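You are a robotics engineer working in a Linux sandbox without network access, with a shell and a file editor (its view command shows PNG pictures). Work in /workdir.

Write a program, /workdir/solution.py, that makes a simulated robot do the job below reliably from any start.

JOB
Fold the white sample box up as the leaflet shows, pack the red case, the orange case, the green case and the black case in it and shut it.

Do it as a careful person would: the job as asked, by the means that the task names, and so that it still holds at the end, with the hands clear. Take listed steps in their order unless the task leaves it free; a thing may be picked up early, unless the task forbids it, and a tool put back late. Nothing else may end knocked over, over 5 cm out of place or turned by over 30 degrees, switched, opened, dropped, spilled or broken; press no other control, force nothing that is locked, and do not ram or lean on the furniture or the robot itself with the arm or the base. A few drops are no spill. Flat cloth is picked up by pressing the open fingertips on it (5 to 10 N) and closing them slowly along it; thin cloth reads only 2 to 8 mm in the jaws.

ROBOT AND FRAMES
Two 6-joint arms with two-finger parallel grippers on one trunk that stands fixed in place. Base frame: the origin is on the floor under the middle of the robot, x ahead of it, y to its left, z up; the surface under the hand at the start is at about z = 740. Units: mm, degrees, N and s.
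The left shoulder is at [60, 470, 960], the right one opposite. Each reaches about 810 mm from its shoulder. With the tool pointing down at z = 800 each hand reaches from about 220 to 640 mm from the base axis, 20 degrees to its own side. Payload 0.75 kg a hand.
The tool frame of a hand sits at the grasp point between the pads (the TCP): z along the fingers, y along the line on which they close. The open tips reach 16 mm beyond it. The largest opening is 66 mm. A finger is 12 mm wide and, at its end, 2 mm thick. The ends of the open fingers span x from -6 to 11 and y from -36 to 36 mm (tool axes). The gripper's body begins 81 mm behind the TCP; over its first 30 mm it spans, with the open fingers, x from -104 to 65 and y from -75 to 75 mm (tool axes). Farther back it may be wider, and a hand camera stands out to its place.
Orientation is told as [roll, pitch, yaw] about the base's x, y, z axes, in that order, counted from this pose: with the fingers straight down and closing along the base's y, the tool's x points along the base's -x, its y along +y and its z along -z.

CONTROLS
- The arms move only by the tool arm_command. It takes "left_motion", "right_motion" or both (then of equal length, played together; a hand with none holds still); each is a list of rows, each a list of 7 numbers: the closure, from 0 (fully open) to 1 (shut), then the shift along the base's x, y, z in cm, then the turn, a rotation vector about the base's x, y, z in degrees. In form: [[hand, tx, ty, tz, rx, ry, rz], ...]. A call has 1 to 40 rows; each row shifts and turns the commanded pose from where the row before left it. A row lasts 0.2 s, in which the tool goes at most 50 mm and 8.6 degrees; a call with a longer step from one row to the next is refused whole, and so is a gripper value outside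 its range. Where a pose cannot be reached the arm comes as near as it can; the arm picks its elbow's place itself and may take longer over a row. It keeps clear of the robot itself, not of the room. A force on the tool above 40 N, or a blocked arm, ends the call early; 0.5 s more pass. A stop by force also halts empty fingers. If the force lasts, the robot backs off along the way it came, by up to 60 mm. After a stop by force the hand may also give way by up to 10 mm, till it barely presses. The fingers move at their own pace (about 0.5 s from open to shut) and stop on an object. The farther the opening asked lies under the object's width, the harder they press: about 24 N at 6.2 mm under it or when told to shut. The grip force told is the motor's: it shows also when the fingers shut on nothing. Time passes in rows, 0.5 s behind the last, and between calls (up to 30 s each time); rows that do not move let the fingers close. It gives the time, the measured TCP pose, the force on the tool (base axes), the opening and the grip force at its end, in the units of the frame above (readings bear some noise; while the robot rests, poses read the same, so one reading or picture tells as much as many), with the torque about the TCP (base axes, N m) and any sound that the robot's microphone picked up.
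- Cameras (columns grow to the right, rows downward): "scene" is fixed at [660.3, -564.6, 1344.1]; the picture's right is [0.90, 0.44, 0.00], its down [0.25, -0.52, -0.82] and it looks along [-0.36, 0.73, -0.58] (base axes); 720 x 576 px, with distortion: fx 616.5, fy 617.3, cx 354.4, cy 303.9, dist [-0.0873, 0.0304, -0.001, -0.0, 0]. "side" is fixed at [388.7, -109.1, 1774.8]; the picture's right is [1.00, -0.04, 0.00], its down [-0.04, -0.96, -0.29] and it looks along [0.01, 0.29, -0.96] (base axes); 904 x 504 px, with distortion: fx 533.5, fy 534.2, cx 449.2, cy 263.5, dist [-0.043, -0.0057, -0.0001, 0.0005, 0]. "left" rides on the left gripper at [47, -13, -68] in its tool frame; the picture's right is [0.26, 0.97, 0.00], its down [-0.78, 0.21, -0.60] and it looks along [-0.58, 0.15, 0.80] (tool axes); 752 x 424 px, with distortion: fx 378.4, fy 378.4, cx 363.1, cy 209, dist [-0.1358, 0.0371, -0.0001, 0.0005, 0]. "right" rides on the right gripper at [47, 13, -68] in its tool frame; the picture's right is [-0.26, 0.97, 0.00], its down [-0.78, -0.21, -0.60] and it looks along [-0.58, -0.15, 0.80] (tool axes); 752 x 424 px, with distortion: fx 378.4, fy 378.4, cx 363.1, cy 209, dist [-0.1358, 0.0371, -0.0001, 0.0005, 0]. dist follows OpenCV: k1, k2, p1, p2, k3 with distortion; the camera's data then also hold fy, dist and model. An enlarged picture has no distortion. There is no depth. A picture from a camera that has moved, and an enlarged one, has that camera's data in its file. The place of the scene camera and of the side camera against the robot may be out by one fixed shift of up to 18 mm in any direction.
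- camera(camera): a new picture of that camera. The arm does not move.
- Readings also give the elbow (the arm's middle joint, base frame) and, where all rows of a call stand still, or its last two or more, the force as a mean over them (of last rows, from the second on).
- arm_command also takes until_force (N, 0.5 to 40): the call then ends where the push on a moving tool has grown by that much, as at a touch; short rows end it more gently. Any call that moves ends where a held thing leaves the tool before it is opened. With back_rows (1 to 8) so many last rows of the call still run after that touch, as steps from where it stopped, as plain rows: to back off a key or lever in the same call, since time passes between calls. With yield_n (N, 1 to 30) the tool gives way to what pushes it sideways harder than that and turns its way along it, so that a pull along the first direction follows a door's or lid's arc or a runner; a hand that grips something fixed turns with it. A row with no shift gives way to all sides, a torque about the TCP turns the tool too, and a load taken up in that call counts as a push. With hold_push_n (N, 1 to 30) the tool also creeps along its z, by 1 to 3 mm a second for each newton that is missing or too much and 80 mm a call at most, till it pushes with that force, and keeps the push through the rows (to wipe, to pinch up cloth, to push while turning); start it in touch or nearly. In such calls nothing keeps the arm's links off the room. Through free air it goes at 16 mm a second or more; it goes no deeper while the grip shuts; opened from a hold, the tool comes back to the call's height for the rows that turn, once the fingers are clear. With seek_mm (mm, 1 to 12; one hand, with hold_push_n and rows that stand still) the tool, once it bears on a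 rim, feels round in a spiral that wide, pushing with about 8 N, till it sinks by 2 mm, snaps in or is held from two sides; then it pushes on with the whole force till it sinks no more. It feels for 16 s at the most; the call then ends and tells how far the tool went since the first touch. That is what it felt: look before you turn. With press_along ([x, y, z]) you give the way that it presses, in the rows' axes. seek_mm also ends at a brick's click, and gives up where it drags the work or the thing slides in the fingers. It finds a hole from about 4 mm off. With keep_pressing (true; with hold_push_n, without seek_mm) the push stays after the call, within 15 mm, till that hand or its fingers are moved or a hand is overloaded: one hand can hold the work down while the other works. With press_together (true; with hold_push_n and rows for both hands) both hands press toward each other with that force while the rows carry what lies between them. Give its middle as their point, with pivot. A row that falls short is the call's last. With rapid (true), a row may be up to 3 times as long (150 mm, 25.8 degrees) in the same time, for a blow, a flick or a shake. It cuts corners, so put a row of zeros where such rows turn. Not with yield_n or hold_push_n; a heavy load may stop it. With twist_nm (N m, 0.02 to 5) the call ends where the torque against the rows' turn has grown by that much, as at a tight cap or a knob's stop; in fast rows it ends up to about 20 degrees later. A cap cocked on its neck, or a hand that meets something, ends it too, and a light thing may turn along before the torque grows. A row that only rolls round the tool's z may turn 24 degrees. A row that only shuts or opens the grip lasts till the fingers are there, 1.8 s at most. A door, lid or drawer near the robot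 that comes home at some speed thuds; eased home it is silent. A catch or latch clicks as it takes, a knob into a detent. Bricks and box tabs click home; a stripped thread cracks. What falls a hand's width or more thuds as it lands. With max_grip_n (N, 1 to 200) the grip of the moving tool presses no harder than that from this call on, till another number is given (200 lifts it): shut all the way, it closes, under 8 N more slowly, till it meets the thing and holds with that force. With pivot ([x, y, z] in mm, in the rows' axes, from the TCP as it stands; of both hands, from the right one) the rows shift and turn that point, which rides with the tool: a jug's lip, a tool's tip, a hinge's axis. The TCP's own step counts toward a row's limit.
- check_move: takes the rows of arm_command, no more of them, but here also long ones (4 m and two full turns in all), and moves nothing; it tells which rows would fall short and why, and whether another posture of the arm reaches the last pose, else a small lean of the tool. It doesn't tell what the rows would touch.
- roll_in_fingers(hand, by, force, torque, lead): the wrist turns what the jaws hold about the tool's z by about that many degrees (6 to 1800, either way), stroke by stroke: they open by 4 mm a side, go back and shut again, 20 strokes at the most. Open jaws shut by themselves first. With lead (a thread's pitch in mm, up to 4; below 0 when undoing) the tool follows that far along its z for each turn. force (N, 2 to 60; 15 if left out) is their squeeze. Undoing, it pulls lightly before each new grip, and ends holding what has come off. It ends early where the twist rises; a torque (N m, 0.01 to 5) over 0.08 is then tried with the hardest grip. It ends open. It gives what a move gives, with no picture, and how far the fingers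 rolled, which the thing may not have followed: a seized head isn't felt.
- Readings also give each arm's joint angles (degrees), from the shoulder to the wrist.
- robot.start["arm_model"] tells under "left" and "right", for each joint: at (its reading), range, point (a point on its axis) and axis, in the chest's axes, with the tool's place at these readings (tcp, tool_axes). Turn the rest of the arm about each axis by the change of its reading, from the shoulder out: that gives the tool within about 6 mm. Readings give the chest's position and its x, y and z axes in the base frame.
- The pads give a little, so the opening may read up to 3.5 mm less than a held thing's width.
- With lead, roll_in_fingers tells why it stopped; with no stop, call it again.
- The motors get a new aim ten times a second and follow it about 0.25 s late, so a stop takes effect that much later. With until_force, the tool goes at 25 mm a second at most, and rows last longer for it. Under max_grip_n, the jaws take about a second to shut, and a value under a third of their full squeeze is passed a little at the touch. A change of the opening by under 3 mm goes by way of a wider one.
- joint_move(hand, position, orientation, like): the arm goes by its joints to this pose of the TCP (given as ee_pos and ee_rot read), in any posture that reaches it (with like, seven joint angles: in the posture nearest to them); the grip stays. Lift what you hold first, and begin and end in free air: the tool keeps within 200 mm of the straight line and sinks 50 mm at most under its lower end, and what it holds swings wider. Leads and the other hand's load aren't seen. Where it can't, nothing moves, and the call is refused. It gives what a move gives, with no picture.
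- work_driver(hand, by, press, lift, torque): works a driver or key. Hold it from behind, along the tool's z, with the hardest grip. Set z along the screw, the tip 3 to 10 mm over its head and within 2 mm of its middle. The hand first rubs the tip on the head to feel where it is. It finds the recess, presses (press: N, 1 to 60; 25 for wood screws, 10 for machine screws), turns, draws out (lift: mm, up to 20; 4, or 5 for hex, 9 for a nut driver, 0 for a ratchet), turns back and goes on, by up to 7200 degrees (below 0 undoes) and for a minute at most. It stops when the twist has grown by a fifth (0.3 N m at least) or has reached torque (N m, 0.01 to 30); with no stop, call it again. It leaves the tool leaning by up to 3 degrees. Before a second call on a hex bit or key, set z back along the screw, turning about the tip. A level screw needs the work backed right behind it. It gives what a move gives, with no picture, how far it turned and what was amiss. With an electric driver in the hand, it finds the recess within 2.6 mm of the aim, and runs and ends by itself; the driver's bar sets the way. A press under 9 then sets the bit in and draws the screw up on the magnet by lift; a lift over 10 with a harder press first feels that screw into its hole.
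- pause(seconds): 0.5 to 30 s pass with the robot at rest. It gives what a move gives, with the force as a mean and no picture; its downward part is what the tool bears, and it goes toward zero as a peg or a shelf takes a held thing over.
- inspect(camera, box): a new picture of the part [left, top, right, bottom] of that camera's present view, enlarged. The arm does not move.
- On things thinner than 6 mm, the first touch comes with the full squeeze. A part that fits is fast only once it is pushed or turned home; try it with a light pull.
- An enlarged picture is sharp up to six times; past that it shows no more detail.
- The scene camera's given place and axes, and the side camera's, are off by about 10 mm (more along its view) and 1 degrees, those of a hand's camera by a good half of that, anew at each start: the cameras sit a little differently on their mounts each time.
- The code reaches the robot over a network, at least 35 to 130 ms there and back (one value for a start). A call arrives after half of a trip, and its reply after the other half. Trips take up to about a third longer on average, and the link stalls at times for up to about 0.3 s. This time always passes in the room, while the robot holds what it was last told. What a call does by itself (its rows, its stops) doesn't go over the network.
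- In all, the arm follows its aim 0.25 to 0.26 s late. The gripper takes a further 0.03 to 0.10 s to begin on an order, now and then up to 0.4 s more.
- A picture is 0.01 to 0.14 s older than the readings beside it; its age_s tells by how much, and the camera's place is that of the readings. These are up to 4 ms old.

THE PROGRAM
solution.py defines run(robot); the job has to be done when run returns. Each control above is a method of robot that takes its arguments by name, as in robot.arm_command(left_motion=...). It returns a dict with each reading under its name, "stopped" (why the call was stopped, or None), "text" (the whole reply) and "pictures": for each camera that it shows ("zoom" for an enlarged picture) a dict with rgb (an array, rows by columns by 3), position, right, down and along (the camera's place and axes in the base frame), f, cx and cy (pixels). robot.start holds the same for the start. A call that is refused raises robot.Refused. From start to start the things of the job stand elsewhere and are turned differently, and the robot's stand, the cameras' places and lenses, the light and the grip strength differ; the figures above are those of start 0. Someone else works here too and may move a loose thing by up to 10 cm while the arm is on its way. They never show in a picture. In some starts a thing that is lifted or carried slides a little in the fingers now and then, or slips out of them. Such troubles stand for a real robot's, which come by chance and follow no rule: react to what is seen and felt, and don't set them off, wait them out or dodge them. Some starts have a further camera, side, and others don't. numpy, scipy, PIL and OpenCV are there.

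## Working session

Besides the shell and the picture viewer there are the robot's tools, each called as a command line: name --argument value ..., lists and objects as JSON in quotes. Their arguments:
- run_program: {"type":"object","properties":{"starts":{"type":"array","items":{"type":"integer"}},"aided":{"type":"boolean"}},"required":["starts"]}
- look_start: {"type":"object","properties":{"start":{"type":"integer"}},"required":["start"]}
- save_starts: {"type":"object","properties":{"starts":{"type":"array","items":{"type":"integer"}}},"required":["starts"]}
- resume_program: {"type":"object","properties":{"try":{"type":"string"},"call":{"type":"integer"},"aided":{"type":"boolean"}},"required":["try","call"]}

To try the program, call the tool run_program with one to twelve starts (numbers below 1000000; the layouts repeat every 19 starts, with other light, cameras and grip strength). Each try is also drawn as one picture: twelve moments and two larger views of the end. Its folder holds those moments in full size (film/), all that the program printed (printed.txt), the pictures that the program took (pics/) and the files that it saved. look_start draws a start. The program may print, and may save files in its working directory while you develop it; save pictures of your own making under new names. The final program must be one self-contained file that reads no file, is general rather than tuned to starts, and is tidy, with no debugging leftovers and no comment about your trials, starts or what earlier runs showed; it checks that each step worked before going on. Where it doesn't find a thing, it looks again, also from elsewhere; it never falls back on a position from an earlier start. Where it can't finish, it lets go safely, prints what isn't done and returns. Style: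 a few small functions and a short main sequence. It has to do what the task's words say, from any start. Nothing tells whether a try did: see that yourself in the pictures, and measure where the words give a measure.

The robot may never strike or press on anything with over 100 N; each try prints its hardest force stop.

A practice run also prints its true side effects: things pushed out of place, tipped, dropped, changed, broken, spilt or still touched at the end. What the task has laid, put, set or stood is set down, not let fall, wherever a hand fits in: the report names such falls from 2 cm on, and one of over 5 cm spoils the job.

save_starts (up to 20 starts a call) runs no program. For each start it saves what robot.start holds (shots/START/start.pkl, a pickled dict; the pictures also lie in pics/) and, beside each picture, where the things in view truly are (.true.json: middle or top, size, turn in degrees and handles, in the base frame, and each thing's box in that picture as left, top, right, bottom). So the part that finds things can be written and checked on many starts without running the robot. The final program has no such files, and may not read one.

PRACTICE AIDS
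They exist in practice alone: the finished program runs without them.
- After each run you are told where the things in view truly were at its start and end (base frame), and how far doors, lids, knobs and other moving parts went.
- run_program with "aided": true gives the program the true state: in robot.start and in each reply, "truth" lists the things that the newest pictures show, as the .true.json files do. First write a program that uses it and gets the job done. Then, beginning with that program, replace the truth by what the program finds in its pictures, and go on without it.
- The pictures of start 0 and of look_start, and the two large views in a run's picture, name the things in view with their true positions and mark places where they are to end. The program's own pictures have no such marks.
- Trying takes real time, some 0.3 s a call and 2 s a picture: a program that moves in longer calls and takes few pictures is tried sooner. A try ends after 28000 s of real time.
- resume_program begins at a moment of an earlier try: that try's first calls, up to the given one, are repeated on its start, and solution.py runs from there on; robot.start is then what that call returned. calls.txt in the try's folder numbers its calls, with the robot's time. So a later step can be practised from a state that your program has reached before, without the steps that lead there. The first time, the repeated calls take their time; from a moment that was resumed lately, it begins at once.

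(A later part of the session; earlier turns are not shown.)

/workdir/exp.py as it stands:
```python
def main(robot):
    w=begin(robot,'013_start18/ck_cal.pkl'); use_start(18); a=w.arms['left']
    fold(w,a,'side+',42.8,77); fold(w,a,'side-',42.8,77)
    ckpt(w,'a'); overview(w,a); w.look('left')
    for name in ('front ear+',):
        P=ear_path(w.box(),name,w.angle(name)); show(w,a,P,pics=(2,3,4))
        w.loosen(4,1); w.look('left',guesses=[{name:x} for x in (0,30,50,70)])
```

```bash
cd /workdir && ls && wc -l src/*.py exp.py && cat src/a_geo.py src/b_arm.py
```

```text
an.py
build.sh
cal13.pkl
dm.sh
exp.py
geo.py
last.sh
mock.py
mont.py
pics
rect.py
runs
shots
solution.py
src
start0
top.py
v
   76 src/a_geo.py
  216 src/b_arm.py
  116 src/c_box.py
  189 src/d_see.py
  121 src/dev.py
   26 src/dev0.py
  105 src/e_fold.py
   26 src/kin0.py
  111 src/model0.py
    7 exp.py
  993 total
import re

import cv2
import numpy as np

X, Y, Z = np.eye(3)
DOWN = np.diag([-1., 1., -1.])


# ---------------------------------------------------------------- geometry
def turn(vector):
    """Rotation matrix of a rotation vector in degrees."""
    return cv2.Rodrigues(np.radians(np.asarray(vector, float)))[0]


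def turn_of(rotation):
    """Rotation vector in degrees of a rotation matrix."""
    return np.degrees(cv2.Rodrigues(np.ascontiguousarray(rotation))[0].ravel())


def frame(rotation=np.eye(3), origin=(0, 0, 0)):
    out = np.eye(4)
    out[:3, :3], out[:3, 3] = rotation, origin
    return out


def apply(pose, points):
    return np.asarray(points, float) @ pose[:3, :3].T + pose[:3, 3]


def about(point, vector):
    """Rigid turn by a rotation vector about a point."""
    rotation = turn(vector)
    return frame(rotation, point - rotation @ point)


def shifted(pose, shift):
    return frame(pose[:3, :3], pose[:3, 3] + shift)


def gap(a, b):
    """Shift and turn that lead from pose a to pose b."""
    return np.r_[b[:3, 3] - a[:3, 3], turn_of(b[:3, :3] @ a[:3, :3].T)]


def advance(pose, step):
    return frame(turn(step[3:]) @ pose[:3, :3], pose[:3, 3] + step[:3])


def unit(v):
    return v / (np.linalg.norm(v, axis=-1, keepdims=True) + 1e-12)


def wrap(angle):
    return (angle + 180) % 360 - 180


def sin(angle):
    return np.sin(np.radians(angle))


def cos(angle):
    return np.cos(np.radians(angle))


def heading(v):
    return np.degrees(np.arctan2(v[1], v[0]))


def hand_pose(point, along, across):
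    """Hand at a point, its fingers pointing along one direction and closing along another."""
    z = unit(np.asarray(along, float))
    y = unit(across - z * (z @ across))
    return frame(np.array([np.cross(y, z), y, z]).T, point)


# ---------------------------------------------------------------- arms
UPPER, FORE, HAND, KINK = 305.94, 300., 200., 11.31
OPEN = 66.
TIP = frame(origin=(2.7, 0, 16.5))          # middle of the fingertips' edges in the tool frame
LOW = np.array([-170, -95, 22, -168, 8, -168])
HIGH = np.array([170, 66, 170, 168, 121, 168])
SOFTNESS = np.array([.5, .17, .19, 1.5, .7, 1.5])      # degrees per N m
ARM_SIGMA = np.r_[.7, 1, 1, 2.5, 2.5, 2.5, .1, .2, 3, 3, 3, 7, 7, 12, .6, .6, .6]


def links(shoulder, q):
    """Joint points, joint axes and tool pose of an arm at joint angles q."""
    waist = turn(Z * q[0])
    fore = waist @ turn(Y * (q[1] + q[2]))
    rolled = fore @ turn(Z * q[3])
    tool = rolled @ turn(Y * q[4]) @ turn(Z * q[5])
    elbow = shoulder + UPPER * waist @ [sin(q[1] + KINK), 0, cos(q[1] + KINK)]
    wrist = elbow + FORE * fore[:, 2]
    points = np.array([shoulder, shoulder, elbow, wrist, wrist, wrist])
    axes = np.array([Z, waist[:, 1], waist[:, 1], fore[:, 2], rolled[:, 1], tool[:, 2]])
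    return points, axes, frame(tool, wrist + HAND * tool[:, 2])


def solve_joints(shoulder, tool):
    """Joint angles for a tool pose; beyond its reach the arm comes out straight."""
    w = tool[:3, 3] - HAND * tool[:3, 2] - shoulder
    d = np.clip(np.linalg.norm(w), 50, UPPER + FORE - .01)
    slope = heading([w[2], np.hypot(w[0], w[1])])
    upper = slope - np.degrees(np.arccos((UPPER ** 2 + d * d - FORE ** 2) / (2 * UPPER * d)))
    fore = slope + np.degrees(np.arccos((FORE ** 2 + d * d - UPPER ** 2) / (2 * FORE * d)))
    m = (turn(Z * heading(w)) @ turn(Y * fore)).T @ tool[:3, :3]
    return np.array([heading(w), upper - KINK, fore - upper + KINK, heading(m[:, 2]),
                     np.degrees(np.arccos(np.clip(m[2, 2], -1, 1))), heading([-m[2, 0], m[2, 1]])])


def weight_torques(q):
    """Rough torque of the arm's own weight about each joint."""
    points, axes, tool = links(np.zeros(3), q)
    masses = np.array([points[2], points[3], apply(tool, [-15, 0, -110])])
    carried = np.array([[0, 0, 0], [.9, .5, .8], [0, .5, .8], [0, 0, .8], [0, 0, .8], [0, 0, .8]])
    lever = carried @ masses - carried.sum(1)[:, None] * points
    return np.einsum('ij,ij->i', axes, np.cross(lever, -Z)) / 100


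def giving(shoulder, q, force):
    """How far each joint gives way when the fingertips push with this force."""
    points, axes, tool = links(shoulder, q)
    return SOFTNESS * (np.cross(axes, apply(tool, TIP[:3, 3]) - points) @ force) / 1000


class Failed(Exception):
    """A step of the job did not work."""


class Arm:
    """One arm: its calibrated fingertip pose, and moves that allow for sag and friction."""

    def __init__(self, robot, side, errors):
        self.robot, self.side, self.errors = robot, side, errors
        self.sign = 1 if side == 'left' else -1
        self.shoulder = np.array([60., 470. * self.sign, 960.])
        self.servo = np.array([[0, 0, .25, 0], [0, .2, .4, .1], [0, .15, .3, .08],
                               [0, .9, .35, 0], [0, .25, .35, 0], [0, .8, .35, 0]])
        self.servo_cov = np.array([np.diag([.3, g, .15, h]) ** 2 for g, h in
                                   [(0, 0), (.07, .03), (.1, .04), (.4, .1), (.3, .1), (.8, .1)]])
        self.read(robot.start)
        self.mount = np.linalg.inv(self.reading) @ camera_pose(robot.start['pictures'][side])
        self.way, self.grip = np.zeros(6), OPEN
        self.resync()

    def read(self, reply):
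        roll, pitch, yaw = reply[self.side + '_ee_rot']
        rotation = turn(Z * yaw) @ turn(Y * pitch) @ turn(X * roll) @ DOWN
        self.reading = frame(rotation, reply[self.side + '_ee_pos'])
        self.q = solve_joints(self.shoulder, self.reading)
        self.width = reply[self.side + '_gripper_width']
        self.squeeze = reply[self.side + '_gripper_force']
        self.force = np.array(reply[self.side + '_contact_force'])

    def resync(self):
        """Take the arm's aim to be the one that would hold it where it is."""
        self.way, self.goal, self.push = np.zeros(6), self.q, np.zeros(3)
        self.aim = links(self.shoulder, self.q - self.lag(self.q, self.way))[2]

    def true_tool(self, q, errors=None):
        e = self.errors if errors is None else errors
        bent = q + e[:6] + np.r_[0, e[6:8], 0, 0, 0] * weight_torques(q)
        return shifted(links(self.shoulder, bent)[2], e[8:11])

    def true_mount(self, errors=None):
        e = self.errors if errors is None else errors
        return self.mount @ frame(turn(e[14:17]), e[11:14])

    @property
    def tip(self):
        return self.true_tool(self.q) @ TIP

    def joints_for(self, tip):
        e = self.errors
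        q = solve_joints(self.shoulder, shifted(tip @ np.linalg.inv(TIP), -e[8:11])) - e[:6]
        return q - np.r_[0, e[6:8], 0, 0, 0] * weight_torques(q)

    def slack(self, tip):
        """How far in degrees the joints stay from their limits at this fingertip pose."""
        q = self.joints_for(tip)
        return min((q - LOW).min(), (HIGH - q).min())

    def lag_terms(self, q, way):
        load = weight_torques(q)
        return np.c_[np.ones(6), load, -way, -way * abs(load)]

    def lag(self, q, way):
        """How far each joint stays off its aim after moving the given way."""
        return (self.lag_terms(q, way) * self.servo).sum(1)

    def learn(self, moved):
        seen = wrap(self.q - solve_joints(self.shoulder, self.aim)) - self.lag(self.q, self.way)
        for j, h in enumerate(self.lag_terms(self.q, self.way)):
            if moved[j] and abs(seen[j]) < 2.5:
                cov = self.servo_cov[j] + np.diag([.08, 0, .03, 0]) ** 2
                gain = cov @ h / (h @ cov @ h + .15 ** 2)
                self.servo[j] += gain * seen[j]
                self.servo_cov[j] = cov - np.outer(gain, h @ cov)

    def rows_for(self, path, grips, pushes):
        """Command rows that carry the joints along a path, and the point of the path that each row aims at."""
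        rows, aims, last = [], [], self.goal.copy()
        for k, (q, grip, push) in enumerate(zip(path, grips, pushes)):
            moving = abs(q - last) > .12
            self.way = np.where(moving, np.sign(q - last), self.way)
            last, give = np.where(moving, q, last), giving(self.shoulder, q, push)
            self.way[1:3] = np.where(abs(give) > .15, np.sign(give), self.way)[1:3]
            rows += self.rows_to(q - self.lag(q, self.way) + give, grip)
            aims += [k] * (len(rows) - len(aims))
        self.goal, self.push = path[-1], pushes[-1]
        return rows, aims

    def rows_to(self, joints, grip):
        aim = links(self.shoulder, joints)[2]
        step, self.aim = gap(self.aim, aim), aim
        self.grip = grip = grip if abs(grip - self.grip) > 3.2 or grip in (0, OPEN) else self.grip
        count = int(max(np.linalg.norm(step[:3]) / 49, np.linalg.norm(step[3:]) / 8.4)) + 1
        row = np.r_[np.clip(1 - grip / OPEN, 0, 1), step[:3] / 10 / count, step[3:] / count]
        return [row.tolist()] * count

    def send(self, rows, **options):
        """Play the rows; gives the row at which something left the fingers, if it did."""
        for first in range(0, len(rows), 40):
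            self.reply = self.robot.arm_command(**{self.side + '_motion': rows[first:first + 40]}, **options)
            self.read(self.reply)
            stop = self.reply['stopped']
            if stop:
                self.resync()
                if 'left the tool' not in stop:
                    raise Failed(f'the {self.side} arm was {stop}')
                row = re.search(r'row (\d+)', stop)
                return first + int(row[1]) - 1 if row else min(first + 40, len(rows)) - 1

    def follow(self, tips, grip=None, speed=100., push=(0, 0, 0), free=True, **options):
        """Lead the fingertips through poses along straight lines, at about this many mm a second."""
        widths = np.broadcast_to(self.grip if grip is None else grip, len(tips))
        path, grips, pushes, force = [], [], [], self.push
        pose, width = self.true_tool(self.goal) @ TIP, self.grip if np.ndim(grip) else widths[0]
        for tip, end_width, end_force in zip(tips, widths, np.broadcast_to(push, (len(tips), 3))):
            step = gap(pose, tip)
            count = int(np.ceil(max(np.linalg.norm(step[:3]), 4 * np.linalg.norm(step[3:]), .1,
                                    np.linalg.norm(end_force - force)) / (speed * .2)))
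            for share in np.arange(1, count + 1) / count:
                path.append(self.joints_for(advance(pose, step * share)))
                grips.append(width + (end_width - width) * share)
                pushes.append(force + (end_force - force) * share)
            pose, width, force = tip, end_width, end_force
        self.run(path, grips, pushes, free and not np.any(pushes), **options)

    def run(self, path, grips, pushes, free, **options):
        if (np.array(path) < LOW - 4).any() or (np.array(path) > HIGH + 4).any():
            raise Failed(f'the {self.side} arm cannot reach that far')
        before = self.q
        rows, aims = self.rows_for(path, grips, pushes)
        row = self.send(rows, **options)
        if row is not None:
            rest = max(aims[row], 1) if len(path) > 1 else 0
            self.run(path[rest:], grips[rest:], pushes[rest:], False, **options)
        elif free:
            recent = path[-1] - ([before] + path)[max(len(path) - 4, 0)]
            self.learn((recent * self.way > .4) & ((self.q - before) * self.way > .3))

    def swing(self, tip, grip=None):
        """Go to a pose through free air, all joints turning evenly."""
        start, end = self.goal, self.joints_for(tip)
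        travel = gap(links(self.shoulder, start)[2], links(self.shoulder, end)[2])
        count = int(max(np.linalg.norm(travel[:3]) / 32, abs(end - start).max() / 9, np.linalg.norm(travel[3:]) / 6.5)) + 1
        path = [start + (end - start) * k / count for k in range(1, count + 1)]
        self.run(path, [self.grip if grip is None else grip] * count, np.zeros((count, 3)), True)

    def settle(self, tip, within=1.2, tries=4):
        """Correct what friction left over until the fingertips are at the pose."""
        goal = self.joints_for(tip)
        for _ in range(tries):
            left = gap(self.tip, tip)
            if np.linalg.norm(left[:3]) < within and np.linalg.norm(left[3:]) < 1.5:
                break
            short, aim = goal - self.q, solve_joints(self.shoulder, self.aim)
            moving = abs(short) > [.06, .07, .07, .2, .15, .4]
            way = np.where(moving, np.sign(short), self.way)
            reverse = self.lag(goal, self.way) - self.lag(goal, way)
            self.way, before = way, self.q
            self.send(self.rows_to(aim + short * moving + .8 * reverse, self.grip))
            self.learn((self.q - before) * way > .3)
        self.goal = goal if abs(goal - self.q).max() < .5 else self.q

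    def go(self, tip, grip=None, speed=120., within=1.2):
        self.follow([tip], grip, speed)
        self.settle(tip, within)
```

```bash
cd /workdir && cat src/c_box.py src/d_see.py
```

```text
# ---------------------------------------------------------------- the box: panels of the flat blank, in mm
# The box frame sits in the middle of the bottom: x across, y toward the lid, z up.
HALF = 1.5                                  # half the card's thickness
TABLE = 740.


def mirror(points):
    return [(-x, y) for x, y in points][::-1]


def both(points):
    return points + mirror(points)


SIDE = [(86.5, -66), (129.3, -66), (129.3, 66), (86.5, 66)]
FRONT_EAR = [(90, -65.7), (90, -120.9), (117.3, -120.9), (127.1, -101.5), (127.1, -65.7)]
BACK_EAR = [(127.1, 65.7), (127.1, 97), (117.3, 116.6), (90, 116.6), (90, 65.7)]
WING = [(81.8, 119.3), (88.5, 120.6), (95.5, 125.3), (102, 132), (110, 144.5), (116.4, 157.2), (116.4, 220.3),
        (81.8, 233.8)]
PANELS = {  # name: parent, point on the crease, axis of the crease, outline
    'bottom': (None, (0, 0), (0, 0), both([(86.5, -69), (86.5, 69)])),
    'side+': ('bottom', (86.5, 0), (0, -1), SIDE),
    'side-': ('bottom', (-86.5, 0), (0, 1), mirror(SIDE)),
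    'front ear+': ('side+', (108, -65.7), (-1, 0), FRONT_EAR),
    'front ear-': ('side-', (-108, -65.7), (-1, 0), mirror(FRONT_EAR)),
    'back ear+': ('side+', (108, 65.7), (1, 0), BACK_EAR),
    'back ear-': ('side-', (-108, 65.7), (1, 0), mirror(BACK_EAR)),
    'front': ('bottom', (0, -69), (-1, 0), both([(87.7, -112.5), (87.7, -69)])),
    'rim': ('front', (0, -112.1), (-1, 0), both([(83, -118.8), (83.3, -112.1)])),
    'inner': ('rim', (0, -118.8), (-1, 0), both([(80.4, -159.2), (83, -118.8)])),
    'back': ('bottom', (0, 69), (1, 0), both([(86, 69), (86, 112.3)])),
    'lid': ('back', (0, 112.1), (1, 0), both([(82, 112.1), (82, 240)])),
    'wing+': ('lid', (81.8, 176), (0, -1), WING),
    'wing-': ('lid', (-81.8, 176), (0, 1), mirror(WING)),
    'flap': ('lid', (0, 239.8), (1, 0), both([(77, 239.8), (64.7, 275.3)])),
}
NAMES = list(PANELS)
CUT_EDGES = {
    'side+': SIDE, 'front ear+': FRONT_EAR, 'back ear+': BACK_EAR, 'wing+': WING,
    'front': [(87.7, -112.5), (87.7, -74)],
    'inner': [(0, -159.2), (30, -159.2), (32, -162.3), (63, -162.3), (65, -159.2), (80.4, -159.2), (83, -119)],
    'back': [(86, 69), (86, 112.3)],
    'flap': [(77, 240.5), (64.7, 275.3), (0, 275.3)],
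    'bottom': [(29, -64.7), (29, -59.4), (66, -59.4), (66, -64.7), (29, -64.7)],
}


def points_along(line, spacing):
    """Evenly spaced points on a polyline, each with the line's direction."""
    out = []
    for a, b in zip(np.array(line[:-1], float), np.array(line[1:], float)):
        count = int(round((np.linalg.norm(b - a) - 1.5) / spacing))
        out += [np.r_[a + (b - a) * (k + .5) / count, unit(b - a)] for k in range(count)]
    return out


def ancestry(name):
    return [] if name == 'bottom' else ancestry(PANELS[name][0]) + [name]


EDGES = np.array([np.r_[NAMES.index(panel), point] for name, line in CUT_EDGES.items()
                  for panel, cut in ((name, line), (name.replace('+', '-'), mirror(line)))
                  for point in points_along(cut, 3.)])
CARRIED_BY = np.array([[crease in ancestry(name) for crease in NAMES[1:]] for name in NAMES])


def crease(name):
    """Point on a panel's crease and the crease's axis, in the flat blank."""
    return np.r_[PANELS[name][1], 0.], np.r_[PANELS[name][2], 0.]


def panel_frames(pose, angles):
    frames = [pose]
    for name, angle in zip(NAMES[1:], angles):
        point, axis = crease(name)
        frames.append(frames[NAMES.index(PANELS[name][0])] @ about(point, axis * angle))
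    return np.array(frames)


def hidden(frames, eye, points, owners):
    """Which points some other panel hides from the eye."""
    out = np.zeros(len(points), bool)
    for k, name in enumerate(NAMES):
        back = np.linalg.inv(frames[k])
        e, p, outline = apply(back, eye), apply(back, points), np.array(PANELS[name][3])
        face = np.sign(e[2]) * HALF
        share = (e[2] - face) / (e[2] - p[:, 2] + 1e-9)
        offset = (e[:2] + share[:, None] * (p[:, :2] - e[:2]))[:, None] - outline
        side = unit(np.roll(outline, -1, 0) - outline)
        inside = (offset[..., 1] * side[:, 0] - offset[..., 0] * side[:, 1]).min(1) > -1
        out |= inside & (share > 0) & ((p[:, 2] - face) * np.sign(e[2]) < -.7) & (owners != k)
    return out


def box_edges(frames, camera):
    """Visible points on the cut edges: panel, place, direction along the edge, direction off the card."""
    k, eye = EDGES[:, 0].astype(int), camera[:3, 3]
    face = HALF * np.sign(np.einsum('ij,ij->i', eye - frames[:, :3, 3], frames[:, :3, 2]))[k]
    points = np.einsum('nij,nj->ni', frames[k, :3, :3], np.c_[EDGES[:, 1:3], face]) + frames[k, :3, 3]
    along = np.einsum('nij,nj->ni', frames[k, :3, :2], EDGES[:, 3:5])
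    outward = np.cross(along, frames[k, :3, 2])
    seen = ~hidden(frames, eye, points, k) & ((points - eye) @ camera[:3, 2] > 20)
    return k[seen], points[seen], along[seen], outward[seen]


def finger_edges(width):
    """Points on the fingers' outlines in the tool frame: place, direction along, direction into the finger."""
    near, far = np.array([7.7, .6, 16.5]), np.array([-2.3, 0, 16.5])
    lines = [([far, near - .6 * Y], 1., -Z + .3 * Y), ([near, near + [7.6, 18.8, -40]], 2., -X - Y),
             ([far, far + [-14.8, 4, -40]], 2., X + Y)]
    out = np.array([np.r_[p, inward] for line, spacing, inward in lines for p in points_along(line, spacing)])
    out[:, 1] += width / 2
    out = np.r_[out, out * np.tile([1, -1, 1], 3)]
    return out[:, :3], out[:, 3:6], out[:, 6:]


# ---------------------------------------------------------------- seeing
def camera_pose(picture):
    return frame(np.array([picture['right'], picture['down'], picture['along']]).T, picture['position'])


def project(picture, camera, points):
    p = (np.asarray(points) - camera[:3, 3]) @ camera[:3, :3]
    depth = np.maximum(p[..., 2], 1e-3)
    x, y = p[..., 0] / depth, p[..., 1] / depth
    k1, k2, p1, p2, k3 = picture.get('dist', np.zeros(5))
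    r = np.minimum(x * x + y * y, 3)
    scale = 1 + r * (k1 + r * (k2 + r * k3))
    u = x * scale + 2 * p1 * x * y + p2 * (r + 2 * x * x)
    v = y * scale + 2 * p2 * x * y + p1 * (r + 2 * y * y)
    return np.stack([picture['f'] * u + picture['cx'], picture.get('fy', picture['f']) * v + picture['cy']], -1)


def sample(image, pixels):
    pixels = np.clip(pixels, -9, 9999).astype('f4')
    return cv2.remap(image, pixels[..., 0], pixels[..., 1], cv2.INTER_LINEAR, borderMode=cv2.BORDER_REPLICATE)


def disc(size):
    return cv2.getStructuringElement(cv2.MORPH_ELLIPSE, (size, size))


class View:
    """A picture prepared for finding the card's edges."""

    def __init__(self, picture):
        self.picture = picture
        rgb = picture['rgb'].astype('f4')
        blue = cv2.GaussianBlur(rgb[..., 2], (0, 0), .8)
        top = np.percentile(blue, 97)
        self.white = blue / top
        self.bright = cv2.GaussianBlur(rgb.max(2), (0, 0), .8) / top
        dark = cv2.morphologyEx((self.bright < .36).astype('u1'), cv2.MORPH_OPEN, disc(13))
        self.robot = cv2.dilate(dark, disc(9))

    def normals(self, camera, points, along, outward):
        """Pixels of edge points, the edges' normals there, and pixels moved along them per mm in x, y, z."""
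        pixels = project(self.picture, camera, points)
        slopes = np.stack([project(self.picture, camera, points + e * .1) - pixels for e in np.eye(3)], 2) * 10
        tangent = unit(np.einsum('nij,nj->ni', slopes, along))
        normal = np.c_[tangent[:, 1], -tangent[:, 0]]
        normal *= np.sign(np.einsum('ni,nij,nj->n', normal, slopes, outward))[:, None]
        return pixels, normal, np.einsum('ni,nij->nj', normal, slopes)

    def inside(self, pixels):
        return ((pixels > 3) & (pixels < np.array(self.white.shape[::-1]) - 4)).all(-1)

    def steps(self, pixels, normal, reach, fingers=False):
        """Distance along each normal to the likeliest step from light to dark, and whether there is one."""
        span = np.arange(-np.ceil(reach.max()) - 2, np.ceil(reach.max()) + 2.1, .5)
        line = pixels[:, None] + normal[:, None] * span[:, None]
        value = sample(np.minimum(self.bright, .6) if fingers else self.white, line)
        drop, span, rows = value[:, :-4] - value[:, 4:], span[2:-2], np.arange(len(pixels))
        drop = drop * (self.inside(line) & (fingers | (sample(self.robot, line) == 0)))[:, 2:-2]
        nearness = np.where(abs(span) <= reach[:, None], 1 - .5 * (span / reach[:, None]) ** 2, 0)
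        best = np.clip(np.argmax((np.minimum(drop, .22) + .05 * drop) * nearness, 1), 2, len(span) - 3)
        for _ in range(3):
            uphill = np.sign(drop[rows, best + 1] - drop[rows, best - 1]).astype(int)
            best = np.clip(best + uphill * (drop[rows, best + uphill] > drop[rows, best]), 2, len(span) - 3)
        a, b, c = (drop[rows, best + k] for k in (-1, 0, 1))
        offset = span[best] + .25 * np.clip((a - c) / (a - 2 * b + c - 1e-9), -2, 2)
        return offset, (b > .07) & (a > 0) & (c > 0) & (abs(offset) < reach + 1)


class World:
    """Joint estimate of the box's pose, its crease angles and the errors of arms and cameras."""
    POSE, ANGLES = slice(0, 6), slice(6, 20)
    ERRORS = {'left': slice(20, 37), 'right': slice(37, 54), 'scene': slice(54, 60), 'side': slice(60, 66)}

    def __init__(self, robot):
        self.robot = robot
        self.state = np.zeros(66)
        fixed = [12, 12, 20, 1, 1, 1]
        self.cov = np.diag(np.r_[np.zeros(20), ARM_SIGMA, ARM_SIGMA, fixed, fixed] ** 2)
        self.arms = {side: Arm(robot, side, self.state[self.ERRORS[side]]) for side in ('left', 'right')}

    def box(self, state=None):
        s = self.state if state is None else state
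        return frame(turn([s[3], s[4], 0]) @ turn(Z * s[5]), s[:3])

    def frames(self, state=None):
        s = self.state if state is None else state
        return panel_frames(self.box(s), s[self.ANGLES])

    def angle(self, name):
        return self.state[5 + NAMES.index(name)]

    def expect(self, name, angle, sigma):
        k = 5 + NAMES.index(name)
        self.state[k], self.cov[k], self.cov[:, k] = angle, 0, 0
        self.cov[k, k] = sigma ** 2

    def loosen(self, shift, spin):
        """Allow for the box having slid on the table."""
        self.cov[[0, 1, 5], [0, 1, 5]] += np.array([shift, shift, spin]) ** 2

    def place(self, x, y, yaw, shift, spin):
        self.state[self.POSE] = x, y, TABLE + HALF, 0, 0, yaw
        self.cov[self.POSE], self.cov[:, self.POSE] = 0, 0
        self.loosen(shift, spin)

    def camera(self, name, picture, state=None):
        errors = (self.state if state is None else state)[self.ERRORS[name]]
        if name not in self.arms:
            return camera_pose(picture) @ frame(turn(errors[3:]), errors[:3])
        arm = self.arms[name]
        q = solve_joints(arm.shoulder, camera_pose(picture) @ np.linalg.inv(arm.mount))
        return arm.true_tool(q, errors) @ arm.true_mount(errors)

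    def pose_slopes(self, pose_of, state, part):
        """A pose, and how it shifts and turns with each number of one part of the state."""
        pose, slopes = pose_of(state), np.zeros((6, len(state)))
        for k in range(len(state))[part]:
            slopes[:, k] = gap(pose, pose_of(state + .05 * (np.arange(len(state)) == k))) / .05
        return pose, slopes

    @staticmethod
    def rigid_rows(slope, points, centre):
        return np.c_[slope, np.radians(np.cross(points - centre, slope))]

    def card_rows(self, name, view, state):
        """Pixels and normals of the visible card edges, and how they move with the state."""
        camera, slopes = self.pose_slopes(lambda s: self.camera(name, view.picture, s), state, self.ERRORS[name])
        frames = self.frames(state)
        owners, points, along, outward = box_edges(frames, camera)
        pixels, normal, slope = view.normals(camera, points, along, outward)
        rows = -self.rigid_rows(slope, points, camera[:3, 3]) @ slopes
        rows[:, self.POSE] = self.rigid_rows(slope, points, state[:3])
        for k, panel in enumerate(NAMES[1:]):
            point, axis = crease(panel)
            moment = self.rigid_rows(slope, points, apply(frames[k + 1], point))[:, 3:]
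            rows[:, 6 + k] = moment @ frames[k + 1][:3, :3] @ axis * CARRIED_BY[owners, k]
        keep = view.inside(pixels) & (sample(view.robot, pixels[None])[0] == 0) if len(pixels) else []
        return pixels[keep], normal[keep], rows[keep], owners[keep]

    def finger_rows(self, name, view, state):
        arm, part = self.arms[name], self.ERRORS[name]
        mount, slopes = self.pose_slopes(lambda s: arm.true_mount(s[part]), state, part)
        points, along, inward = finger_edges(arm.width)
        pixels, normal, slope = view.normals(mount, points, along, inward)
        rows, keep = -self.rigid_rows(slope, points, mount[:3, 3]) @ slopes, view.inside(pixels)
        return pixels[keep], normal[keep], rows[keep], np.zeros(keep.sum(), int)

    def fit(self, name, view, state, fingers=False, widest=45.):
        """Pull the estimate onto the edges in a picture; gives state, covariance, and hits per edge point."""
        cov = self.cov
        for limit in [r for r in (45, 45, 30, 30, 20, 20, 14, 10, 10, 7, 5, 4, 3, 3) if r <= widest]:
            pixels, normal, rows, owners = (self.finger_rows if fingers else self.card_rows)(name, view, state)
            if len(pixels) < 12:
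                return self.state, self.cov, np.zeros(0, bool), np.zeros(0, int)
            spread = np.sqrt(np.einsum('ij,ij->i', rows @ self.cov, rows))
            reach = np.minimum(3 + 2.5 * spread, limit)
            offset, found = view.steps(pixels, normal, reach, fingers)
            target, miss = offset + rows @ (state - self.state), offset * .5
            for _ in range(4):
                weight = found / (1 + (miss / (reach / 4)) ** 2) / (1 + reach / 3) ** 2
                cov = np.linalg.solve(np.eye(len(state)) + self.cov @ (rows.T * weight) @ rows, self.cov)
                change = cov @ rows.T @ (weight * target)
                miss = target - rows @ change
            state = self.state + change
        return state, (cov + cov.T) / 2, found & (abs(miss) < 1.3), owners

    def look(self, name, fingers=False, guesses=({},), sigma=6.):
        """Take a picture and update the estimate, trying each guess at the crease angles.
        Gives the share of the edges that lie where they should."""
        view = View(self.robot.camera(camera=name)['pictures'][name])
        if name in self.arms:
            k = np.arange(66)[self.ERRORS[name]][:11]
            self.cov[k, k] += np.r_[.03, .03, .03, .08, .08, .08, 0, 0, .3, .3, .3] ** 2
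        if fingers:
            state, cov, hits, _ = self.fit(name, view, self.state.copy(), True)
            if hits.sum() > .45 * max(len(hits), 30):
                self.state[:], self.cov = state, cov
            DEBUG(self, name, view, state, hits.mean(), len(hits), True)
        fits = []
        for guess in guesses:
            for panel, angle in guess.items():
                self.expect(panel, angle, sigma)
            state, cov, hits, _ = self.fit(name, view, self.state.copy())
            fits.append((hits.sum() - .5 * len(hits), hits.sum() / max(len(hits), 30), state.copy(), cov, len(hits)))
        _, share, state, cov, count = max(fits, key=lambda fit: fit[0])
        if share > .45:
            self.state[:], self.cov = state, cov
        DEBUG(self, name, view, state, share, count, False)
        return share
```

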